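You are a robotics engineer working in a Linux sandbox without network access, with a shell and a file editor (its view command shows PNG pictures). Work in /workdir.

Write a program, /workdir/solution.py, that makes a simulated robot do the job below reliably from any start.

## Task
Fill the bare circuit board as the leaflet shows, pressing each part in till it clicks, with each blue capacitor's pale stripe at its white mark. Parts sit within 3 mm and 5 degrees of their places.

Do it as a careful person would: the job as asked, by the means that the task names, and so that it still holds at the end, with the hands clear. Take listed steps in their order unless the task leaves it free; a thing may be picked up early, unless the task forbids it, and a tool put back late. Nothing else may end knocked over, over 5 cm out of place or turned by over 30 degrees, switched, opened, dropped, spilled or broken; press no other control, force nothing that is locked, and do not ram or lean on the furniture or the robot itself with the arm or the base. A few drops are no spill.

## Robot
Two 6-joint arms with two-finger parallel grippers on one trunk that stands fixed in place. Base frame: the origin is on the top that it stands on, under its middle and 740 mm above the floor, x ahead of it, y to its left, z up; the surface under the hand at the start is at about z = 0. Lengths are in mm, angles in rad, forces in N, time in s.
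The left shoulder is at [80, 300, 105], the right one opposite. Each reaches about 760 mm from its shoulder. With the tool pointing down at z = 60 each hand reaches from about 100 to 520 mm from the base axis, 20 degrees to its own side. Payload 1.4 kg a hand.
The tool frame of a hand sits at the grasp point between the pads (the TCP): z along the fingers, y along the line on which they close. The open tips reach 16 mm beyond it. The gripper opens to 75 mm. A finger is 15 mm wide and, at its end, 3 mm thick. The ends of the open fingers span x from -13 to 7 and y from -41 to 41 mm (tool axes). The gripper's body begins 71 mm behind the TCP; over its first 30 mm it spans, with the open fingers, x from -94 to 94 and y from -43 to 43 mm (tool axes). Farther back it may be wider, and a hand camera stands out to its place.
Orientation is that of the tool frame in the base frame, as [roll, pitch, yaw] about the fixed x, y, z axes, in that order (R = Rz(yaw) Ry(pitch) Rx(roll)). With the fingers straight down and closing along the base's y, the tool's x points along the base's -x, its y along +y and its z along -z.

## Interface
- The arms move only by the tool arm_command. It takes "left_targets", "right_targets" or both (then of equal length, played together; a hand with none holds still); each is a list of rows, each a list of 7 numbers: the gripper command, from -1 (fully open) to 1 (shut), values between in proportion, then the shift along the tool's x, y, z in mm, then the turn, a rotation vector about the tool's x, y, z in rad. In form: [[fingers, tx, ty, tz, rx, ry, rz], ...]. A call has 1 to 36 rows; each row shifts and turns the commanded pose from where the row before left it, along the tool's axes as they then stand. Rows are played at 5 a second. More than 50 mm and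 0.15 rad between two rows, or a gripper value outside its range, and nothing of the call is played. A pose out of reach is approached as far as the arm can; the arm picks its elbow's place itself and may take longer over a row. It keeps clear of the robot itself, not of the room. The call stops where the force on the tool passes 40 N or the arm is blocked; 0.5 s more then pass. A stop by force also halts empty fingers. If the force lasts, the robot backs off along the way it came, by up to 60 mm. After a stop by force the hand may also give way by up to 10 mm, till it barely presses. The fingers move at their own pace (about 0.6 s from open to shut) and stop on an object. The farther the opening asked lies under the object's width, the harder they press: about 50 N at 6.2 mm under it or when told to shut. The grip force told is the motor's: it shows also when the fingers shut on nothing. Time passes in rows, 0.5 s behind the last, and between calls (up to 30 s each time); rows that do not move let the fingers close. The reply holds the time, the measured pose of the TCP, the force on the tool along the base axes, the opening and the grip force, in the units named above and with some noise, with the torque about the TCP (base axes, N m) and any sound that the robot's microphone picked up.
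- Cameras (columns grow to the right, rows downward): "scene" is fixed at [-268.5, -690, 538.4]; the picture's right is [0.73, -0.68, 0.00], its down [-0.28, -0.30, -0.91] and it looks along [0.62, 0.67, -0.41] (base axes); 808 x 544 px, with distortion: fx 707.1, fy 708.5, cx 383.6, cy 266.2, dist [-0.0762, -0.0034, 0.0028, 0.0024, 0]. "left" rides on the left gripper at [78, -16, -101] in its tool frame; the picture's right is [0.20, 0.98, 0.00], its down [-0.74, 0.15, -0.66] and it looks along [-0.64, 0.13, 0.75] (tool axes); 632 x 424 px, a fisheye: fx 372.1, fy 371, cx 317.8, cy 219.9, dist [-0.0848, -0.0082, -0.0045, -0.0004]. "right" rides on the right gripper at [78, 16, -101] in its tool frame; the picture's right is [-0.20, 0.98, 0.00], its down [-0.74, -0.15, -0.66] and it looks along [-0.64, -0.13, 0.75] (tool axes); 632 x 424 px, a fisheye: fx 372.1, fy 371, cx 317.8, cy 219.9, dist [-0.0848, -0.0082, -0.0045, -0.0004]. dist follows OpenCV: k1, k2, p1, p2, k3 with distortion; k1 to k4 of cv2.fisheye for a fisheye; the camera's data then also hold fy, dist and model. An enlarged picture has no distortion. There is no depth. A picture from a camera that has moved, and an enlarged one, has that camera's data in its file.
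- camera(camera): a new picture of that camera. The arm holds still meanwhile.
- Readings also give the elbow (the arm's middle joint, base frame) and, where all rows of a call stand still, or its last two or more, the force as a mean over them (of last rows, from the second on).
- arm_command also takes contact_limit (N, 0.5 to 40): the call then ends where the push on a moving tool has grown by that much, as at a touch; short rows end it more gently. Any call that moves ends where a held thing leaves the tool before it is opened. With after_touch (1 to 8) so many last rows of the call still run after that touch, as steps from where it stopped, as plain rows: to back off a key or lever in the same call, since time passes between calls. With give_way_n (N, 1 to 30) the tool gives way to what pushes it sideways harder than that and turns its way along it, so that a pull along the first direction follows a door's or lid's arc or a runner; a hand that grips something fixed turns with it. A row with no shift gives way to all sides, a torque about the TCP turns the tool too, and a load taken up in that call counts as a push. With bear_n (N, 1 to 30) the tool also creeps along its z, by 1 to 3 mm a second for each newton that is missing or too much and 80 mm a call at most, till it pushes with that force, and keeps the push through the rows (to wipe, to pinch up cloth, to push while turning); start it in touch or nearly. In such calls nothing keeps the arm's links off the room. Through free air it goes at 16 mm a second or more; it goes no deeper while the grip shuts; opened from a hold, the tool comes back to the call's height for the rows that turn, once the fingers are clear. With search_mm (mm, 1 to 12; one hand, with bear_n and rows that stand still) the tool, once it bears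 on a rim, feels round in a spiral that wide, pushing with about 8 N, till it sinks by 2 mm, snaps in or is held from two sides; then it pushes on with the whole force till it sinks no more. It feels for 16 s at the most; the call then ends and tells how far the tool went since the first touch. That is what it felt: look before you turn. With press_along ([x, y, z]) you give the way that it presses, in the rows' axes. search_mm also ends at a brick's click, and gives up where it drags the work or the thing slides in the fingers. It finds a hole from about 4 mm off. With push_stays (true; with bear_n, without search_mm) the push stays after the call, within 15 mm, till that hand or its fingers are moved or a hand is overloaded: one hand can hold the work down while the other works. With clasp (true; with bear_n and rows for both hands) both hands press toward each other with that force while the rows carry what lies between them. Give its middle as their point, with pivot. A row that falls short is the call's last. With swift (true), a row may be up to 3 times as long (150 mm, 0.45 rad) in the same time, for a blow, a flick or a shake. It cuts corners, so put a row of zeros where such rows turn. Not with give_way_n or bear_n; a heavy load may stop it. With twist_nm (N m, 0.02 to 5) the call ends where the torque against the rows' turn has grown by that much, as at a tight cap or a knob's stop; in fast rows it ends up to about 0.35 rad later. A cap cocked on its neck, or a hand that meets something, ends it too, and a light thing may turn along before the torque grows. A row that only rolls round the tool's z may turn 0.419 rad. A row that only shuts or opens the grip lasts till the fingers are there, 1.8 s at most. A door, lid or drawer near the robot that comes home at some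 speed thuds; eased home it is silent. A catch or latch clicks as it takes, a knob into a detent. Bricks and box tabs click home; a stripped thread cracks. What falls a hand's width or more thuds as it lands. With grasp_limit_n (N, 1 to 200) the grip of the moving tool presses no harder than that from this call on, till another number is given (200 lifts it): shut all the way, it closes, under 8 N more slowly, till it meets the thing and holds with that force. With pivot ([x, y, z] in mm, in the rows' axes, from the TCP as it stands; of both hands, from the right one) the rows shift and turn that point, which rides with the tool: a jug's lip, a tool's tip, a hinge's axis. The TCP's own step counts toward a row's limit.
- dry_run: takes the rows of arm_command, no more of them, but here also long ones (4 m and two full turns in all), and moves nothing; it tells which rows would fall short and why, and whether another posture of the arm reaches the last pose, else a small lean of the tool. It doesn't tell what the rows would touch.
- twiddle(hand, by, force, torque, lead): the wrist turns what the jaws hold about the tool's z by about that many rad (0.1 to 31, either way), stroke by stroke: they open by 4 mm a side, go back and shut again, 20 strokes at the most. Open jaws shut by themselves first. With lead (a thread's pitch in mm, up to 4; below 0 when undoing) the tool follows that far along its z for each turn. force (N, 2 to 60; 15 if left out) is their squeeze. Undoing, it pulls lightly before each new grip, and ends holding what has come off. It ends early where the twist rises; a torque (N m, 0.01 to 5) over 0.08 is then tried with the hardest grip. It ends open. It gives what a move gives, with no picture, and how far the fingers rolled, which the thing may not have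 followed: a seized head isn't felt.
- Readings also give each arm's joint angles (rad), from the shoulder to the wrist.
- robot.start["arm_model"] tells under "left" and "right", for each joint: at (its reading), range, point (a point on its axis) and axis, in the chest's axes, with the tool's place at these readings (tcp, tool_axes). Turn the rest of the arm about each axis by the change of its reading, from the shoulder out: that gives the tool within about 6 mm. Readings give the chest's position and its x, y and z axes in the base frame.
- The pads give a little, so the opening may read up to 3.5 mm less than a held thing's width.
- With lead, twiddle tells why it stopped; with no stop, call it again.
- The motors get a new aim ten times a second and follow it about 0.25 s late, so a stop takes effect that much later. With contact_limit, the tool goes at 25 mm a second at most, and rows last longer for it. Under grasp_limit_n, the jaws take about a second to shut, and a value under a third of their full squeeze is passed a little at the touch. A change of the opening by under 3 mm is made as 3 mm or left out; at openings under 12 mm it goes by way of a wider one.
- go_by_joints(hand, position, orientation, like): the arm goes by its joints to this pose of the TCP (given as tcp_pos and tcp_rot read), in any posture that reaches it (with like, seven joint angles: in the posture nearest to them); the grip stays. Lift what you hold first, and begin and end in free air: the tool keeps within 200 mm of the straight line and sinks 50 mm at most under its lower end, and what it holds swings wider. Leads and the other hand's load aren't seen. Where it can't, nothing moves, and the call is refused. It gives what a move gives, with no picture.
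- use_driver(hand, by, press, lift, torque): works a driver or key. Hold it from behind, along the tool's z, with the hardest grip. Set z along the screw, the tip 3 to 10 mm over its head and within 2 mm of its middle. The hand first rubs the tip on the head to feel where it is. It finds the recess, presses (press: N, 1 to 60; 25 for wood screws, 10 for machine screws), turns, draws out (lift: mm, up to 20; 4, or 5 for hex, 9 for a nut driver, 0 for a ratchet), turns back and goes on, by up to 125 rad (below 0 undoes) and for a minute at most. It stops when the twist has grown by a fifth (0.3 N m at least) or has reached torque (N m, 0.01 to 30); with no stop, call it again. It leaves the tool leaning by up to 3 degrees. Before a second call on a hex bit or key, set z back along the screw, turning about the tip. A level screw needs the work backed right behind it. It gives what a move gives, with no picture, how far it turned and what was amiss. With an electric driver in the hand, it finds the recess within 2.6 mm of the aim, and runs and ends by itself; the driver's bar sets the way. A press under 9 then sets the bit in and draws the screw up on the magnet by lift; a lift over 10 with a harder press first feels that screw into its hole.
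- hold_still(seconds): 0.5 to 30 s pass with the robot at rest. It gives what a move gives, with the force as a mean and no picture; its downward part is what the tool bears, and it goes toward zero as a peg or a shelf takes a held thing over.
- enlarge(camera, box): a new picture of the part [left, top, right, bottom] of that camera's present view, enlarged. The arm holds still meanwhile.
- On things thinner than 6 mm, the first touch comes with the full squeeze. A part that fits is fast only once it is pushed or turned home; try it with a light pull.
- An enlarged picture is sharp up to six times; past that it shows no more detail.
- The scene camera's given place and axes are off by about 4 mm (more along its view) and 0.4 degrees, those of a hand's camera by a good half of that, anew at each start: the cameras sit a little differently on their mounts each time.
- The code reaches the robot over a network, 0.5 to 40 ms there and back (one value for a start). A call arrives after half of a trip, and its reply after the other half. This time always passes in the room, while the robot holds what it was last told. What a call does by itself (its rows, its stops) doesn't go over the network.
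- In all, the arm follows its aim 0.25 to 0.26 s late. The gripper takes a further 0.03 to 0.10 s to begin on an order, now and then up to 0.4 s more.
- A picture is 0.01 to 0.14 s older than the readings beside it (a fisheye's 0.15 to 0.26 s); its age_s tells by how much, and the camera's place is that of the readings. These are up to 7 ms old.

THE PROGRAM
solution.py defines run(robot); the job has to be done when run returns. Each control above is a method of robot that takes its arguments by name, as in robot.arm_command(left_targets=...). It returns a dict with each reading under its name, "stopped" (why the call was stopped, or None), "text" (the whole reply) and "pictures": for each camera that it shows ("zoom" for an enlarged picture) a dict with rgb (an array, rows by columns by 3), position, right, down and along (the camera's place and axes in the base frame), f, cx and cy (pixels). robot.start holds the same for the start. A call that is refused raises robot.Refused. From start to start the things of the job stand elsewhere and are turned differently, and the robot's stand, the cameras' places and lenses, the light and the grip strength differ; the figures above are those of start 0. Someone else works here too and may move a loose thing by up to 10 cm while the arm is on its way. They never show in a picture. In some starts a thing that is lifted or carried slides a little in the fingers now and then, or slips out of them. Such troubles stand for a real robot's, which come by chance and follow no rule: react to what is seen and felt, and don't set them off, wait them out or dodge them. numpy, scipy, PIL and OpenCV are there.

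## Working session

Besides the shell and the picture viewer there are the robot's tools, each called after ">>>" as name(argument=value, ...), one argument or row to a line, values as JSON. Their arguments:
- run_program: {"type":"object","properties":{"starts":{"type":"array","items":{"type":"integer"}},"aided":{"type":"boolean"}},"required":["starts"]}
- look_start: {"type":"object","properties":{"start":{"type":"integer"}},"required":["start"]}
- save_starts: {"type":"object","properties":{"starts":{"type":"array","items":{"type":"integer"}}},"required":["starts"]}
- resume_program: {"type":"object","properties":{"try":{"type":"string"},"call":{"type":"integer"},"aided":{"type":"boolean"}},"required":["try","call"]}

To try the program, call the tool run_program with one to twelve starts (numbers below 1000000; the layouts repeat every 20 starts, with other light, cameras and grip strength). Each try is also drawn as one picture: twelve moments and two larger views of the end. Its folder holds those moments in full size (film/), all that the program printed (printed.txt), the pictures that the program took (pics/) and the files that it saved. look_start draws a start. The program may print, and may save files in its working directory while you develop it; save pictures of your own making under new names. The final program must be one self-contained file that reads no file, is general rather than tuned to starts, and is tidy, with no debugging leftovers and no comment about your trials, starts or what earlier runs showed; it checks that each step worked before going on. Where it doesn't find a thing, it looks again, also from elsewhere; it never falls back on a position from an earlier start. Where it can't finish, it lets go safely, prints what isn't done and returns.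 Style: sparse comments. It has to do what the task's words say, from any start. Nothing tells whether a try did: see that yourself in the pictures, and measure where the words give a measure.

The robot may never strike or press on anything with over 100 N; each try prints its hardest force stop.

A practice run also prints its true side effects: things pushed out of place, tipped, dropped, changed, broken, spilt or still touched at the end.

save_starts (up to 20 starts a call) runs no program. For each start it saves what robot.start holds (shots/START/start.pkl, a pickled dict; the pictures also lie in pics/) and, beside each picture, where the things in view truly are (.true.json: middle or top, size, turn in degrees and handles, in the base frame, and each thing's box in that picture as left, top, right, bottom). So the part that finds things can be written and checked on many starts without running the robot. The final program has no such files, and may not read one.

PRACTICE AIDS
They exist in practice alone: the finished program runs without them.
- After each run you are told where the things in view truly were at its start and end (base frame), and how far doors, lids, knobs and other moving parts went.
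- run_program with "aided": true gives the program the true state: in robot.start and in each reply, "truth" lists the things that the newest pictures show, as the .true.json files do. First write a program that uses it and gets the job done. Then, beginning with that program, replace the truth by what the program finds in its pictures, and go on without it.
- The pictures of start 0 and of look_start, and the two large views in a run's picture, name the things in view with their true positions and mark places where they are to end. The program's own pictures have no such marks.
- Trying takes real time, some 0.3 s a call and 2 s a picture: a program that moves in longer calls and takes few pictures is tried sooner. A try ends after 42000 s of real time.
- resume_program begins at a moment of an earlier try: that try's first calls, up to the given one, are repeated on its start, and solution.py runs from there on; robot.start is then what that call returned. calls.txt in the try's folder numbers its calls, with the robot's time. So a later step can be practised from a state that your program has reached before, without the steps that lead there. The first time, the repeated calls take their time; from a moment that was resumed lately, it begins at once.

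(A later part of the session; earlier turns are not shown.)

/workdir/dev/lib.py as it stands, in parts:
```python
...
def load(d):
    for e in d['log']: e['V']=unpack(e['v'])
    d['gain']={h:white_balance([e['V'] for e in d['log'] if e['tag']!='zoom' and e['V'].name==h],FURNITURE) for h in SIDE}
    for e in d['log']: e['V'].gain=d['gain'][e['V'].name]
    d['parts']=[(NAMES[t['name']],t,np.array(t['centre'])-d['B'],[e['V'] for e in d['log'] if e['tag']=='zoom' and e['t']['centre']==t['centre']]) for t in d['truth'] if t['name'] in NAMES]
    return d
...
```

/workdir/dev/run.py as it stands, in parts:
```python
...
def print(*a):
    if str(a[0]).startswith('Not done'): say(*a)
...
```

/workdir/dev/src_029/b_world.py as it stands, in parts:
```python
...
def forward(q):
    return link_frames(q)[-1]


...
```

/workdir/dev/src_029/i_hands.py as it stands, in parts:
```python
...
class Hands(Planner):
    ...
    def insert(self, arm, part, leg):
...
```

```bash
cd /workdir && cat dev/v.py dev/lib.py | head -90; awk '$1>=819 && $1<=840' runs/029_start29/trace.txt | grep " fit" | cut -c1-150
```

```text
# v.py run idx... : draw logged fits
exec(open('/workdir/dev/lib.py').read())
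def unp(p): return unpack(dict(p,rgb=cv2.imdecode(p['jpg'],1)))
def getlog(r): return pickle.load(open(glob.glob(f'/workdir/runs/{r}*')[0]+'/log.pkl','rb'))
def views_of(e):
    V=[unp(p) for p in e['views']]
    for v,p in zip(V,e['views']): v.gain=p['gain']
    return V
def scene_of(e): return FURNITURE+[(BY[k].body,T) for k,T in e['scene']]
if __name__=='__main__':
    L=getlog(sys.argv[1]); ims=[]
    for n in sys.argv[2:]:
        e=L[int(n)]; f=e['fit']
        for k,v in enumerate(views_of(e)):
            sc=scene_of(e); im=draw(v,[(BOARD,np.eye(4)),(PALLET,np.eye(4)),(BLOCKS,np.eye(4))],sc,col=(255,255,0))
            if e['tag']=='track': im=draw(v,[(BY[e['kind']].body,f['each'][k] if f else e['T'])],sc,img=im,col=(255,0,255) if f else (255,0,0))
            elif f: im=draw(v,[(BY[f['kind']].body,f['each'][k])],sc,img=im)
            ims.append(label(im,f"#{n} {v.name}"))
    sheet(ims,min(len(ims),3 if len(ims)!=4 else 2),size=632 if len(ims)<7 else 480)
import glob,pickle,time,sys,os,json
exec(''.join(open(f).read() for f in sorted(glob.glob('/workdir/src/*.py'))))
np.set_printoptions(precision=2,suppress=True,linewidth=170)
def draw(view,items,scene=(),k=1,img=None,col=(255,0,255)):
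    im=cv2.resize(view.rgb,None,fx=k,fy=k,interpolation=cv2.INTER_CUBIC) if img is None else img
    for body,T in items:
        p,al,ac,ln,br=shown_edges(view,body,T,list(scene))
        if not len(p): continue
        a=(view.project(p-al*ln[:,None]*.22)+.5)*k-.5; b=(view.project(p+al*ln[:,None]*.22)+.5)*k-.5
        for u,v in zip(a,b): cv2.line(im,tuple(np.int32(u*16)),tuple(np.int32(v*16)),col,1,cv2.LINE_AA,4)
    return im
def sheet(ims,cols,path='/workdir/a.png',size=None):
    if size: ims=[cv2.resize(i,None,fx=size/max(i.shape[:2]),fy=size/max(i.shape[:2]),interpolation=cv2.INTER_AREA) for i in ims]
    H=max(i.shape[0] for i in ims); W=max(i.shape[1] for i in ims); out=np.zeros((H*-(-len(ims)//cols),W*cols,3),np.uint8)
    for n,i in enumerate(ims): out[n//cols*H:n//cols*H+i.shape[0],n%cols*W:n%cols*W+i.shape[1]]=i
    cv2.imwrite(path,out[...,::-1])
def label(im,s):
    im=np.ascontiguousarray(im); cv2.putText(im,s,(5,22),0,.7,(0,0,0),4); cv2.putText(im,s,(5,22),0,.7,(255,255,0),1); return im
MOUNT0={'left':exp6([78.22,-16.54,-100.32,-.5991,-.4891,1.3027]),'right':exp6([78.15,16.23,-100.26,-.5132,-.6329,1.6892])}
def old_view(d,e):
    B=d['B'].copy(); B[2,3]=0; v=e['v']; h=v['h']
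    V=View(dict(rgb=v['rgb'],f=v['f'],fy=v['fy'],cx=v['cx'],cy=v['cy'],model=v['model'],dist=v['d']),inv(B)@v['T'])
    tool=V.T@inv(shift(*d['x'][h][6:9])@MOUNT0[h]@exp6([0,0,0,*d['x'][h][9:12]]))
    tool=inv(V.T)@tool; V.riding=[(FINGERS[s],tool@shift(y=s*v['w']/2)) for s in(1,-1)]+[(palm(MOUNT0[h])[0],tool)]
    return V
def unpack(p):
    V=View(dict(rgb=p['rgb'],f=p['focus'][0],fy=p['focus'][1],cx=p['middle'][0],cy=p['middle'][1],model='fisheye' if p['bend'] is not None else None,dist=p['bend']),p['T'])
    V.middle=p['middle']+(0 if p['bend'] is not None or 'new' in p else np.array([.6,1.5])*p['focus']/372/1.1); V.sureness=p['sureness']; V.name=p['name']; other='left' if V.name=='right' else 'right'
    V.riding=list(zip([FINGERS[1],FINGERS[-1],RAILS],p['riding'])); V.standing=list(zip(LINKS[:2]+LINKS+[FINGERS[1],FINGERS[-1],PALM[other]],p['standing']))
    return V
PALM={h:palm(MOUNT0[h])[0] for h in SIDE}
NAMES={'cartridge fuse':FUSE,'white header':WHITE,'red header':RED,'film capacitor':FILM,'power relay':RELAY,'cement resistor':RESISTOR,'finned rectifier':RECTIFIER,'ring choke':CHOKE,'electrolytic capacitor':CAPACITOR}
def datasets():
    for f in sorted(glob.glob('/workdir/runs/01[78]_start*/log.pkl')+glob.glob('/workdir/runs/0*_start*/survey.pkl')):
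        d=pickle.load(open(f,'rb')); d['id']=f.split('/')[-2].split('start')[1]; yield d
def load(d):
    for e in d['log']: e['V']=unpack(e['v'])
    d['gain']={h:white_balance([e['V'] for e in d['log'] if e['tag']!='zoom' and e['V'].name==h],FURNITURE) for h in SIDE}
    for e in d['log']: e['V'].gain=d['gain'][e['V'].name]
    d['parts']=[(NAMES[t['name']],t,np.array(t['centre'])-d['B'],[e['V'] for e in d['log'] if e['tag']=='zoom' and e['t']['centre']==t['centre']]) for t in d['truth'] if t['name'] in NAMES]
    return d
BY={k.name:k for k in KINDS}
class FakeRobot:
    def __init__(s,n=0): s.start=pickle.load(open(f'/workdir/shots/{n}/start.pkl','rb'))
def restore(f,n=0):
    d=pickle.load(open(f,'rb')); c=Cell(FakeRobot(n))
    for a in c.arms: vars(a).update(d['arms'][a.name]); a.q=a.aim=a.home; a.opening=a.width=0; a.palm,a.palm_balls=palm(a.mount)
    c.loose=[Part(BY[k],resting(BY[k],T,FURNITURE)) for k,T,q in d['loose']]; c.surveyed=True
    d['B']=np.array([t for t in d['truth'] if t['name']=='bare board'][0]['centre'][:2]+[0])
    return c,d
def checkpoint(run,call=None):
    src=open('/workdir/dev/run.py').read(); exec(src[src.index('def shared'):src.index('class Counted')],globals()); import io as _io; globals()['io']=_io
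    CK=pickle.load(open(glob.glob(f'/workdir/runs/{run}*')[0]+'/ck.pkl','rb'))
    return list(CK) if call is None else load_job(CK[call],FakeRobot(0))
821    fit #130 e0.53 c0.30 [-0.1  0.   0.1  0.  -0.  -0.2] [-2.7  0.6  1.   0.1  0.2 -0.2]
824    fit #131 e0.57 c0.35 [ 0.   0.  -4.   0.1  0.3 -0.1] [-3.9 -0.1 -2.4  0.1  0.6 -0.1]
827    fit #132 e0.52 c0.26 [-0.1  0.   0.1  0.   0.   0. ] [-2.   0.8  1.9  0.   0.2  0.1]
830    fit #133 e0.52 c0.28 [ 0.1 -0.  -0.1 -0.  -0.1 -0. ] [-3.1  0.6  1.1  0.   0.1 -0. ]
833    fit #134 e0.53 c0.29 [ 0. -0.  0.  0. -0.  0.] [-2.4  0.7  1.6  0.   0.1  0. ]
836    fit #135 e0.52 c0.33 [ 0.  0. -0. -0. -0.  0.] [-2.3  0.6  1.5 -0.   0.1  0. ]
840    fit #136 e0.55 c0.30 [ 0. -0.  0.  0. -0. -0.] [-1.9  0.7  1.9  0.   0.1  0. ]
```

```bash
cd /workdir && cat > /tmp/pk.py <<'E'
import sys; sys.path.insert(0,'/workdir/dev'); sys.path.insert(0,'/workdir')
from lib import *
np.set_printoptions(precision=1,suppress=True,linewidth=200)
run,a,b=sys.argv[1],int(sys.argv[2]),int(sys.argv[3])
M=pickle.load(open(f'/workdir/runs/{run}/moves.pkl','rb'))
for c,name,qs,m,f,who in M:
    if a<=c<=b and who=='peck':
        print(c,name,'aim',forward(qs[-1])[:3,3],'landed',forward(m)[:3,3],'lag',(m-qs[-1])*1e3,'F',f, len(qs))
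        last=qs
print('q',last[-1]*57.3); print((last-last[-1])*1e3); print(forward(last)[:,:3,3]-forward(last[-1])[:3,3])
E
python /tmp/pk.py 029_start46 781 835
```

```text
782 left aim [ 331.4 -260.1  -21. ] landed [ 332.3 -259.9  -21.9] lag [  1.1  13.8 -18.2  14.9   1.1   2.1] F [2.2 0.  0.8] 14
785 left aim [ 329.5 -260.6  -28.2] landed [ 329.9 -259.9  -23.3] lag [  2.8   4.1 -25.5  26.4  -2.1   0.6] F [ 1.9 -0.3  4.8] 18
788 left aim [ 330.  -261.1  -28.4] landed [ 329.8 -259.4  -23.4] lag [  6.9   1.9 -21.9  28.6  -9.7   4.8] F [ 1.5 -0.7  4.9] 18
791 left aim [ 330.7 -261.3  -28.4] landed [ 329.9 -259.6  -23.4] lag [  6.2   1.7 -21.5  29.7 -10.    2.5] F [ 0.7 -0.2  4.2] 18
794 left aim [ 331.5 -261.3  -28.5] landed [ 330.  -259.6  -23.4] lag [  3.5  -0.9 -18.6  28.6  -5.4  -0.8] F [0.9 0.  3.1] 18
797 left aim [ 332.5 -261.2  -28.3] landed [ 331.9 -260.3  -23.3] lag [  3.3   5.6 -28.2  32.5  -5.5  -1.6] F [ 1.8 -0.3  4.2] 18
800 left aim [ 331.9 -260.5  -28.2] landed [ 331.5 -259.8  -23.5] lag [  1.3   3.6 -24.5  28.1  -1.    0.9] F [ 2.1 -1.   4.1] 18
803 left aim [ 331.3 -260.2  -28.4] landed [ 331.7 -259.2  -23.3] lag [  2.4  -1.6 -17.9  19.7  -0.   -1.2] F [ 2.1 -0.6  4.2] 18
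806 left aim [ 330.7 -260.4  -28.3] landed [ 331.7 -259.6  -23.4] lag [  3.1   5.  -27.2  26.2  -0.7  -0.9] F [ 1.2 -0.7  5.1] 18
809 left aim [ 330.2 -260.3  -28.3] landed [ 331.5 -259.4  -23.4] lag [  3.1  -0.2 -19.4  18.4   0.9   2.6] F [1.4 0.  3.9] 18
812 left aim [ 329.  -260.7  -28.5] landed [ 331.2 -259.7  -23.3] lag [  4.6   3.2 -25.9  21.9   0.8   0.8] F [ 2.6 -1.1  3.9] 18
815 left aim [ 328.  -260.3  -28.5] landed [ 331.3 -259.6  -23.3] lag [  4.5   4.8 -28.3  19.9   2.9   0. ] F [ 1.9 -0.4  4.3] 18
818 left aim [ 328.2 -260.6  -28.5] landed [ 331.1 -259.4  -23.4] lag [  4.8   3.1 -25.2  19.2   3.3   0.3] F [ 2.1 -1.6  3.9] 18
830 left aim [ 331.4 -259.3  -20.9] landed [ 332.1 -259.3  -22.2] lag [  2.3  11.1 -11.8   9.   -3.4   1.6] F [ 0.9 -1.6  1.7] 14
833 left aim [ 329.8 -260.1  -27.6] landed [ 331.  -258.8  -23.9] lag [  4.6   5.5 -23.4  22.8  -1.2  -0.2] F [ 1.3 -1.2  4.5] 18
q [-33.9  31.5  74.5  72.8   4.1  94.7]
[[ 14.6  11.8 -37.9  35.2 -20.3  17.6]
 [ 14.7  11.2 -54.8  52.8 -20.3  17.5]
 [ 14.7  10.7 -71.8  70.3 -20.3  17.5]
 [ 14.7  10.4 -78.5  77.4 -20.3  17.5]
 [ 16.7  14.8 -54.2  56.2  14.   13.9]
 [ 16.7  14.8 -54.2  56.2  14.   13.9]
 [  0.1  -1.9 -54.2  56.2  -0.   -0.1]
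 [  0.1  -1.7 -50.8  52.6  -0.   -0.1]
 [  0.1  -1.4 -40.7  42.1  -0.   -0.1]
 [  0.1  -1.2 -33.9  35.1  -0.   -0.1]
 [  0.1  -0.9 -27.1  28.1  -0.   -0.1]
 [  0.1  -0.7 -20.3  21.1  -0.   -0.1]
 [  0.   -0.5 -15.2  15.8  -0.   -0. ]
 [  0.   -0.3 -10.2  10.5  -0.   -0. ]
 [  0.   -0.2  -6.1   6.3  -0.   -0. ]
 [  0.   -0.1  -2.7   2.8  -0.   -0. ]
 [  0.    0.    0.    0.    0.    0. ]
 [  0.    0.    0.    0.    0.    0. ]]
[[ 3.1  1.3  5.5]
 [ 3.   1.4 10. ]
 [ 2.8  1.5 14.5]
 [ 2.8  1.6 16.3]
 [ 5.6  7.5  7.3]
 [ 5.6  7.5  7.3]
 [-0.2  0.2 14.4]
 [-0.2  0.2 13.5]
 [-0.1  0.1 10.8]
 [-0.   0.1  9. ]
 [-0.   0.   7.2]
 [ 0.   0.   5.4]
 [ 0.   0.   4. ]
 [ 0.   0.   2.7]
 [ 0.   0.   1.6]
 [ 0.  -0.   0.7]
 [ 0.   0.   0. ]
 [ 0.   0.   0. ]]
```

```bash
cd /workdir && python dev/v.py 029_start29 130 132 && cp a.png b.png; awk '$1>=782 && $1<=836' runs/029_start46/trace.txt | grep " fit" | cut -c1-150;  awk '$1>=928 && $1<=983' runs/029_start46/trace.txt | grep " fit" | cut -c1-150; cat src/d_parts.py
```

```text
784    fit #118 e0.47 c0.28 [ 0.1 -1.3  1.1 -1.4 -0.2  0.2] [ 0.1 -1.3  1.1 -1.4 -0.2  0.2]
787    fit #119 e0.55 c0.27 [-0.4  0.  -0.1 -0.2  1.   0.4] [-0.3  0.  -0.  -0.2  1.   0.4]
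790    fit #120 e0.55 c0.26 [ 0.   0.1 -0.1 -0.1  0.1 -0.1] [ 0.   0.1 -0.1 -0.1  0.1 -0.1]
793    fit #121 e0.56 c0.26 [-0.   0.   0.  -0.  -0.   0.1] [ 0.  -0.   0.1 -0.  -0.   0.1]
796    fit #122 e0.58 c0.26 [-0.   0.  -0.1 -0.   0.1  0. ] [ 0.   0.  -0.  -0.   0.1  0. ]
799    fit #123 e0.50 c0.27 [ 0.   0.2  0.1  1.2 -0.3  0.2] [ 0.1  0.2  0.2  1.2 -0.3  0.2]
802    fit #124 e0.52 c0.28 [0. 0. 0. 0. 0. 0.] [ 0.1  0.   0.1 -0.   0.  -0. ]
805    fit #125 e0.51 c0.27 [-0.  0. -0. -0.  0.  0.] [ 0.   0.   0.1 -0.1  0.   0. ]
808    fit #126 e0.51 c0.28 [ 0.  0. -0.  0. -0. -0.] [ 0.1  0.   0.1  0.  -0.  -0. ]
811    fit #127 e0.51 c0.27 [-0.  0. -0. -0.  0. -0.] [ 0.   0.   0.1 -0.1  0.  -0. ]
814    fit #128 e0.52 c0.28 [ 0.  -0.   0.1  0.1 -0.  -0. ] [ 0.  -0.   0.2  0.  -0.  -0. ]
817    fit #129 e0.51 c0.28 [-0.  0. -0.  0.  0.  0.] [ 0.   0.   0.1 -0.1  0.   0. ]
823    fit #130 e0.62 c0.09 [ 0.1  0.8 -1.  -0.1  0.  -0.2]
832    fit #133 e0.51 c0.25 [-0.2 -0.6  0.5 -0.7  0.2  1. ] [-0.3 -0.7  0.5 -0.7  0.2  1. ]
835    fit #134 e0.51 c0.23 [ 0.  -0.3  0.4  0.1  0.1 -0.6] [ 0.  -0.3  0.5  0.1  0.1 -0.6]
930    fit #149 e0.64 c0.44 [-0.1  0.6  0.5  0.4  0.4 -0.7] [-0.2  0.7  0.5  0.4  0.4 -0.7]
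933    fit #150 e0.53 c0.42 [ 0.6  0.3  0.3  0.1 -1.2  0.5] [ 0.6  0.2  0.4  0.1 -1.2  0.5]
936    fit #151 e0.55 c0.44 [ 0.  -0.   0.  -0.1  0.   0.1] [ 0.  -0.   0.1 -0.1  0.   0. ]
940    fit #152 e0.56 c0.43 [ 0.  -0.  -0.   0.  -0.1 -0.1] [ 0.1 -0.1  0.   0.  -0.1 -0.1]
944    fit #153 e0.53 c0.42 [-0.  0.  0.  0. -0.  0.] [ 0.  -0.   0.1  0.  -0.   0. ]
947    fit #154 e0.55 c0.45 [-0.   0.1  0.   0.1  0.  -0.1] [ 0.   0.   0.1  0.1  0.  -0.1]
950    fit #155 e0.54 c0.44 [ 0. -0. -0. -0. -0.  0.] [ 0.1 -0.1  0.   0.  -0.   0. ]
954    fit #156 e0.54 c0.40 [ 0.  -0.  -0.   0.  -0.  -0.1] [ 0.1 -0.1  0.   0.  -0.  -0.1]
958    fit #157 e0.52 c0.46 [ 0.  0.  0.  0. -0. -0.] [ 0.1 -0.   0.1  0.  -0.  -0. ]
962    fit #158 e0.54 c0.41 [-0.1 -0.  -0.  -0.   0.1 -0.1] [-0.  -0.1  0.  -0.   0.1 -0.1]
966    fit #159 e0.54 c0.45 [-0.1  0.   0.   0.   0.2  0.2] [-0.   0.   0.1  0.   0.2  0.2]
970    fit #160 e0.54 c0.41 [ 0.1 -0.1 -0.  -0.  -0.1 -0.3] [ 0.1 -0.1  0.1 -0.  -0.1 -0.3]
974    fit #161 e0.53 c0.45 [ 0.1 -0.1 -0.  -0.1 -0.1 -0.2] [ 0.1 -0.1  0.1 -0.1 -0.1 -0.2]
978    fit #162 e0.54 c0.42 [-0.  0. -0.  0. -0.  0.] [ 0.  -0.   0.1  0.  -0.   0. ]
982    fit #163 e0.52 c0.45 [-0.  -0.  -0.   0.1  0.  -0. ] [ 0.  -0.1  0.   0.1  0.  -0.1]


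# ---------------------------------------------------------------- parts in pictures

# Each paint's colours under white balance: runs from a dark to a light shade, with their spread and share.
SHADES = {
    'pallet': [((70, 67, 56), (220, 213, 185), 2.8, 1), ((15, 13, 6), (90, 82, 50), 5, .05)],
    'mat': [((18, 28, 24), (95, 142, 121), 4.5, 1)],
    'navy': [((12, 15, 21), (80, 95, 128), 4.5, 1), ((4, 4, 4), (30, 32, 34), 4, .1)],
    'board': [((15, 60, 32), (115, 175, 135), 10, 1), ((90, 140, 105), (255, 255, 255), 7, .1)],
    'brass': [((40, 32, 5), (220, 190, 90), 14, 1)],
    'white': [((115, 111, 104), (255, 250, 245), 4, 1)],
    'metal': [((50, 51, 52), (245, 245, 250), 4, 1), ((60, 59, 53), (160, 157, 144), 3, .4)],
    'red': [((55, 14, 12), (200, 52, 47), 10, 1), ((150, 40, 36), (230, 110, 105), 10, .3)],
    'yellow': [((100, 80, 12), (255, 215, 60), 12, 1)],
    'black': [((5, 5, 5), (60, 61, 62), 3.5, 1), ((60, 61, 62), (130, 132, 132), 3, .2)],
    'coil': [((25, 14, 5), (210, 125, 65), 11, 1), ((10, 28, 12), (75, 155, 85), 10, .4)],
    'blue': [((18, 16, 40), (68, 64, 140), 7, 1), ((50, 48, 100), (140, 138, 175), 8, .25)],
    'stripe': [((85, 83, 97), (225, 222, 242), 6, 1)],
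    'grey': [((20, 20, 21), (170, 172, 178), 4, 1)]}
PART_PAINTS = PAINTS[PAINTS.index('white'):-1]
CUBE = pose(Rotation.create_group('O').as_matrix())


def likelihood(colours, paint):
    total = 0
    for dark, light, spread, share in SHADES[paint]:
        run, offset = np.subtract(light, dark, dtype=np.float32), colours - np.float32(dark)
        miss = offset - np.clip(offset @ run / (run @ run), 0, 1)[..., None] * run
        total = total + np.float32(share / spread ** 2 / norm(run)) / (1 + np.einsum('...i,...i', miss, miss) / (6 * spread ** 2)) ** 4
    return total


def paint_odds(view, scene, step):
    """On a coarser grid: how much more each pixel looks like each part's paint than like what should be there."""
    pixels = pixel_grid(view, step)
    shape = len(np.unique(pixels[:, 0])), -1
    depth, behind, _ = cast(scene + view.robot, view.eye, view.rays(pixels))
    behind = np.where(view.holds(pixels, 0), behind, 0).reshape(shape)
    raw = sample(view.blurred(.45 * step), pixels.reshape(*shape, 2))
    colours = np.minimum(np.where(raw.min(-1, keepdims=True) > 235, raw * view.gain.mean(), raw * view.gain), 255).astype(np.float32)
    likes = {paint: likelihood(colours, paint) for paint in SHADES}
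    usual = 3e-7 + .03 * sum(likes.values())
    for paint, like in likes.items():
        usual = usual + like * cv2.dilate(np.uint8(behind == PAINTS.index(paint)), np.ones((3, 3), np.uint8))
    odds = {paint: (likes[paint] - usual) / (likes[paint] + usual) for paint in PART_PAINTS}
    known = ndimage.minimum_filter(~np.isin(behind, [0, PAINTS.index('robot')]), 3)
    return odds, depth.reshape(shape), known


class Clues:
    """A view boiled down for scoring many poses of a part quickly."""

    def __init__(self, view, scene, point):
        self.view, scale = view, view.scale(point)
        self.step = max(scale / 2.2, 1.)
        odds, depth, known = paint_odds(view, scene, self.step)
        self.depth = ndimage.minimum_filter(depth, 2)
        tone = np.log(sample(view.blurred(.55 * self.step), pixel_grid(view, self.step).reshape(*depth.shape, 2)) + 40)
        du, dv = np.gradient(tone, axis=(0, 1))
        tensor = np.stack([(dv * dv).sum(-1), -2 * (du * dv).sum(-1), (du * du).sum(-1)], -1)
        tensor /= tensor[..., :1] + tensor[..., 2:] + .05 ** 2
        odds['print'] = 5 * (blur(tensor[..., 0] + tensor[..., 2], 1.5) - .45)
        colours = np.stack([np.where(known, odds[p], np.minimum(odds[p], .2)) if p in odds else 0 * depth for p in PAINTS], -1)
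        self.levels = [(blur(colours, sigma).reshape(-1, len(PAINTS)), blur(tensor, sigma).reshape(-1, 3) * gain)
                       for sigma, gain in ((2.4, 2.), (.9, 1.2))]

    def cells(self, local):
        pixels = (self.view.project_local(local) + .5) / self.step
        u, v = (np.clip(pixels[..., k], 0, self.depth.shape[k] - 1).astype(np.int32) for k in (0, 1))
        cells = u * self.depth.shape[1] + v
        inside = (np.abs(pixels[..., 0] - u) < 1) & (np.abs(pixels[..., 1] - v) < 1)
        return cells, inside & (norm(local) < self.depth.ravel()[cells] + 3), pixels

    def colour(self, kind, poses, level=1, thin=1):
        """The area of the part's picture that has the right paint less that which has not, and the whole area."""
        points, normals, area, paints = kind.body.skin
        seen = (inv(self.view.T) @ poses).astype(np.float32)
        local = apply(seen, np.float32(points[::thin]))
        facing = -np.einsum('nmi,nmi->nm', unit(local), np.float32(normals[::thin]) @ np.swapaxes(seen[:, :3, :3], 1, 2))
        cells, shown, _ = self.cells(local)
        weight = np.maximum(facing, 0) * shown * (area * thin) * (paints[::thin] != 'other')
        return (weight * self.levels[level][0][cells, [PAINTS.index(p) for p in paints[::thin]]]).sum(1), weight.sum(1)

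    def score(self, kind, poses, level):
        thin = 1 + len(kind.body.edges) // 350
        edges = np.float32(kind.body.edges[::thin])
        seen = (inv(self.view.T) @ poses).astype(np.float32)
        eye = inv(seen)[:, :3, 3]
        a, b = (eye @ edges[:, k:k + 3].T - (edges[:, k:k + 3] * edges[:, :3]).sum(1) for k in (6, 9))
        which, edge = np.nonzero((a * b < 0) | (edges[:, 13] > 0) & (a > 0) & (b > 0))
        local = np.einsum('nij,nj->ni', seen[which, :3, :3], edges[edge, :3]) + seen[which, :3, 3]
        cells, shown, pixels = self.cells(local)
        along = np.einsum('nij,nj->ni', seen[which, :3, :3], edges[edge, 3:6])
        run = (self.view.project_local(local + along) + .5) / self.step - pixels
        (u, v), tensor = unit(run).T, self.levels[level][1][cells]
        response = np.minimum(tensor[:, 0] * u * u + tensor[:, 1] * u * v + tensor[:, 2] * v * v, 1) - .35
        lines = np.bincount(which, response * shown * edges[edge, 12] * norm(run) / 2.2 * thin, len(poses))
        return self.colour(kind, poses, level, 2)[0] + 2.5 * lines

    def slide(self, kind, T, reach):
        """The pose, shifted across the view to where it suits this picture best."""
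        ray = unit(apply(T, kind.middle) - self.view.eye)
        right = unit(np.cross(self.view.T[:3, Y], ray))
        steps = grid(*[np.linspace(-reach, reach, 9)] * 2)
        poses = pose(position=steps @ [right, np.cross(ray, right)]) @ T
        return poses[np.argmax(self.score(kind, poses, 1) - 20 * (norm(steps) / reach) ** 2)]


def evolve(kind, clues, poses, stages):
    """Let each pose try random small changes and keep the better; fewer poses go on from stage to stage."""
    centred, back = poses @ pose(position=kind.middle), pose(position=-kind.middle)
    for keep, level, rounds, tries, reach, swing in stages:
        def score(candidates):
            return sum(clue.score(kind, candidates @ back, level) for clue in clues)

        scores = score(centred)
        order = np.argsort(-scores)[:keep]
        centred, scores, rows = centred[order], scores[order], np.arange(len(order))
        for _ in range(rounds):
            sizes = RANDOM.choice([.15, .5, 1.], (len(rows), tries, 2))
            changed = centred[:, None] @ exp6(RANDOM.normal(0, 1, (len(rows), tries, 6)) * np.repeat(sizes * (reach, swing), 3, -1))
            new = score(changed.reshape(-1, 4, 4)).reshape(-1, tries)
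            best = new.argmax(1)
            better = new[rows, best] > scores
            centred[better], scores[better] = changed[rows, best][better], new[rows, best][better]
    return centred[np.argsort(-scores)] @ back


def polish(kind, T, views, scene, each, prior):
    """Lay the part's edges on those of the views, each view with its own small error.

    Returns the pose, the pose as each view has it, and the lengths of edge that agree and that should show.
    """
    centre, count = apply(T, kind.middle), len(views)
    belief, sureness = prior or (T, np.diag(np.repeat([10, .5], 3) ** -2.))
    trusts = []
    for view in views:
        lever = np.eye(6)
        lever[:3, 3:] = np.cross(centre - view.eye, np.eye(3))
        trusts.append(np.linalg.inv(lever @ np.linalg.inv(view.sureness) @ lever.T + np.diag(np.repeat([.05, .001], 3) ** 2)))
    for turn_, reach in enumerate((2, 1.5, 1.2, 1, .7, .5)):
        if turn_ % 2 == 0:
            edges = [moved_edges(shown_edges(view, kind.body, own, scene), inv(own)) for view, own in zip(views, each)]
        H, pull = np.zeros((count + 1, 6, count + 1, 6)), np.zeros((count + 1, 6))
        H[-1, :, -1], pull[-1] = sureness, sureness @ twist_at(centre, belief @ inv(T))
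        agreed = 0
        for k, view in enumerate(views):
            own, drawn, support = edge_pull(view, moved_edges(edges[k], each[k]), centre, reach)
            tie = trusts[k] @ twist_at(centre, T @ inv(each[k]))
            H[k, :, k], H[k, :, -1], H[-1, :, k], pull[k] = own + trusts[k], -trusts[k], -trusts[k], drawn + tie
            H[-1, :, -1] += trusts[k]
            pull[-1] -= tie
            agreed += support * edges[k][3].sum()
        steps = np.linalg.solve(H.reshape(pull.size, -1), pull.ravel()).reshape(-1, 6)
        *each, T = about(centre, steps) @ np.array(each + [T])
    return T, each, agreed, sum(e[3].sum() for e in edges)


def unlikely(kind, T, scene):
    """By how much a part lying at this pose would reach into other things, or float above them."""
    points = apply(T, kind.points)
    solid = [item for item in scene if item[0] is not CLIPS]
    depth = -min(clearance(solid, points[:len(points) - len(kind.pins)], 0, 1), clearance(GROUND, points, 0, 1))
    return max(depth - 1.5, clearance(scene, points, 0, 8) - 1.5, 0)


def resting(kind, T, scene):
    """The pose moved up out of the ground, or down onto what is under it, by a little."""
    poses = shift(z=np.arange(0, 3.1, .25)) @ T
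    sunk = clearance(GROUND, apply(poses, kind.points), 0, 1) < -.2
    return poses[sunk.argmin()] if sunk[0] else shift(z=-np.clip(clearance(scene, apply(T, kind.points), 0, 3) - .2, 0, 3)) @ T


class Fit:
    """A part's pose in some views, with its merit against other fits and its quality from 0 to 1."""

    def __init__(self, kind, T, clues, scene, lying=True, reach=3., prior=None):
        self.kind = kind
        self.T, self.each, agreed, length = polish(kind, T, [clue.view for clue in clues], scene,
                                                   [clue.slide(kind, T, reach) if reach else T for clue in clues], prior)
        right, area = np.sum([clue.colour(kind, own[None]) for clue, own in zip(clues, self.each)], 0)[:, 0]
        self.amiss = unlikely(kind, self.T, scene) if lying else 0
        self.merit = agreed - .35 * length + (.25 if lying else .1) * right - 15 * self.amiss
        self.edges, self.colour = agreed / (length + 10), right / (area + 20)
        self.lead = np.inf
        self.quality = self.edges + .5 * self.colour - .05 * self.amiss


def look_alikes(kind):
    """Turns of the part that leave its bulk about as it was."""
    if kind is FUSE:
        return []
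    if kind is CAPACITOR:
        turns = [turn(Z, a) @ over for a in np.arange(12) * np.pi / 6 for over in (np.eye(4), FLIP)][1:]
    else:
        turns = [T for T in CUBE if np.abs(np.abs(T[:3, :3]) @ kind.size - kind.size).max() < 5.5 and np.trace(T) < 3.9]
    return [pose(position=kind.middle) @ T @ pose(position=-kind.middle) for T in turns]


def symmetries(kind):
    """Turns of the part after which it fits its place as well as before."""
    if kind is FUSE:
        return (turn(Z, [[0], [np.pi]]) @ about(kind.middle, np.arange(24)[:, None] * [0, 0, 0, 0, np.pi / 12, 0])).reshape(-1, 4, 4)
    return turn(Z, [0.] if kind in (RELAY, RECTIFIER, CAPACITOR) else [0, np.pi])


def same_pose(kind, A, B, within=3., swing=.3):
    if norm(apply(A, kind.middle) - apply(B, kind.middle)) > within:
        return False
    if kind is FUSE:
        return abs(A[:3, Y] @ B[:3, Y]) > np.cos(swing)
    return angle_between(A @ symmetries(kind), B).min() < swing


def follow_up(kind, T, clues, scene, spread):
    """The best fit near where a part should be, or turned over or round if that suits the pictures far better."""
    centre, eye, starts = apply(T, kind.middle), clues[0].view.eye, []
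    for start in evolve(kind, clues, np.repeat(T[None], 20, 0), [(20, 0, 7, 8, 4, .12), (8, 1, 6, 10, 1, .06)]):
        if len(clues) == 1:
            ray = apply(start, kind.middle) - eye
            start = pose(position=unit(ray) * norm(centre - eye) - ray) @ start
        if len(starts) < 3 and not any(same_pose(kind, start, other, .5, .06) for other in starts):
            starts.append(start)
    fits = [Fit(kind, T, clues, scene, False, reach, (T, spread)) for reach in (0, 3)]
    fits += [Fit(kind, start, clues, scene, False, reach, (T, spread / 9)) for start, reach in zip(starts[:1] + starts, (2, 0, 0, 0))]
    best = max(fits, key=lambda fit: fit.merit - 2 * norm(twist_at(centre, fit.T @ inv(T)) * np.repeat([1, 20], 3)))
    turned = [best.T @ other for other in look_alikes(kind) if not same_pose(kind, other, np.eye(4))]
    scores = sum(clue.score(kind, own @ inv(best.T) @ np.array(turned), 1) for clue, own in zip(clues, best.each)) if turned else []
    rivals = [Fit(kind, turned[i], clues, scene, False, 2, (turned[i], spread / 9)) for i in np.argsort(scores)[::-1][:2]]
    return max([best, *rivals], key=lambda fit: fit.merit + 25 * (fit is best))


def recognise(kind, clues, scene, point):
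    """The best fit of a kind near a point; its lead is over the best different pose."""
    turns = (turn(Z, np.arange(5) * np.pi / 10)[:, None] @ CUBE).reshape(-1, 4, 4)
    size = kind.size.max()
    start = evolve(kind, clues, pose(position=point) @ turns @ pose(position=-kind.middle), [(12, 0, 5, 8, size / 5, .1)])[0]
    seeds = pose(position=apply(start, kind.middle)) @ turns @ pose(position=-kind.middle)
    poses = evolve(kind, clues, np.concatenate([start[None], seeds]),
                   [(60, 0, 4, 5, size / 14, .2), (20, 0, 6, 8, 1.5, .15), (8, 1, 8, 12, .7, .08)])
    fits = []
    for T in poses:
        if len(fits) < 3 and not any(same_pose(kind, T, fit.T, 1.5, .15) for fit in fits):
            fits.append(Fit(kind, T, clues, scene))
    first = max(fits, key=lambda fit: fit.merit)
    for other in look_alikes(kind):
        if not any(same_pose(kind, first.T @ other, fit.T, 1, .1) for fit in fits):
            fits.append(Fit(kind, first.T @ other, clues, scene))
    best = max(fits, key=lambda fit: fit.merit)
    best.lead = min([best.merit - fit.merit for fit in fits if not same_pose(kind, fit.T, best.T, 4, .6)], default=np.inf)
    return best


# The paints that give a thing away, the kinds that it may then be, and its rough radius.
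SIGNS = [(('blue', 'stripe'), [CAPACITOR], 16), (('yellow',), [FILM], 9), (('red',), [RED], 6), (('coil',), [CHOKE], 11),
         (('black',), [RELAY, CHOKE, RECTIFIER], 12), (('metal',), [RECTIFIER, FUSE, RELAY], 8),
         (('white', 'metal'), [WHITE, RESISTOR, FUSE, RECTIFIER], 6)]


def strangers(views, scene, area):
    """Places where the views agree on a part's paint that the scene doesn't explain: strength, point and sign."""
    xs, ys = (np.arange(area[:, k].min() - 10, area[:, k].max() + 11, 3) for k in (X, Y))
    ground = grid(xs, ys, [200.])
    ground[:, Z] = np.maximum(PALLET_TOP * (PALLET.solids[0].distance(ground * (1, 1, 0) + 5 * UP) < 3),
                              BOARD_TOP * (np.abs(ground[:, :2]) < (66, 96)).all(1))
    total, count = np.zeros((2, len(SIGNS), len(ground)))
    for view in views:
        odds, depth, known = paint_odds(view, scene, 2)
        for k, (paints, _, radius) in enumerate(SIGNS):
            local = apply(inv(view.T), ground + radius * UP)
            pixels, distance = view.project_local(local), norm(local)
            near = np.flatnonzero(view.holds(pixels, 2) & (distance < 480))
            cells = (pixels[near, ::-1] - .5)[None] / 2
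            shown = (sample(np.float32(known), cells)[0] > .9) & (sample(depth, cells)[0] > distance[near] - radius)
            weight = shown * np.minimum(300 / distance[near], 1) ** 2
            total[k, near] += weight * sample(np.float32(np.maximum(np.max([odds[p] for p in paints], 0), 0)), cells)[0]
            count[k, near] += weight
    found = []
    for sign, sums, counts in zip(SIGNS, total, count):
        heat = blur((sums / (counts + .3)).reshape(len(xs), len(ys)), sign[2] / 3 * .6)
        peaks = np.flatnonzero((heat == ndimage.maximum_filter(heat, sign[2] * 2 // 3 + 1)) & (heat > .1))
        found += [(heat.flat[k], ground[k] + sign[2] * UP, sign) for k in peaks]
    return sorted(found, key=lambda item: -item[0])
```

View /workdir/b.png

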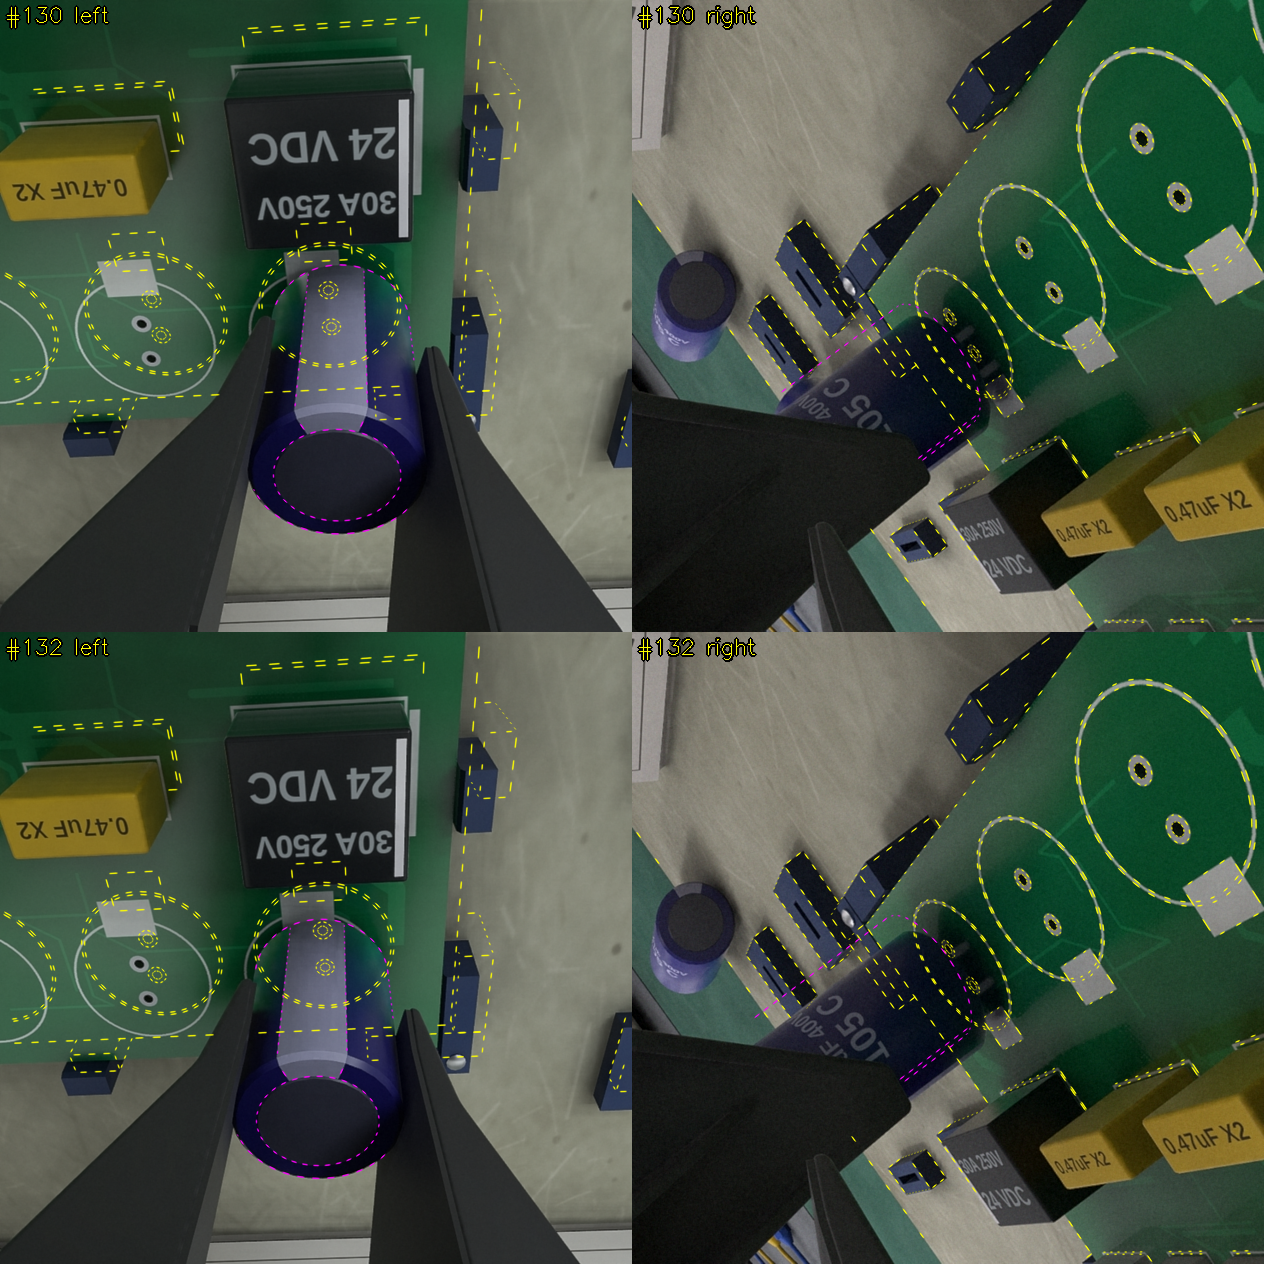

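```bash
cd /workdir && python dev/v.py 029_start46 121 125 134 && grep -n "CAPACITOR\b" src/b_world.py && sed -n '/^def capacitor/,/^$/p' src/b_world.py
```

```text
76:CAPACITOR = Kind('capacitor', (32, 32, 50), [lathe([(16, .1), (16, 48.7), (15.6, 49.6), (14.7, 50)], 'blue')], [(-5, 0), (5, 0)],
82:           *[(CAPACITOR, 41, y) for y in CAPACITOR_ROW]]
94:            loops.append((circle(16 + grow, BOARD_TOP, x, y) if kind is CAPACITOR else
```

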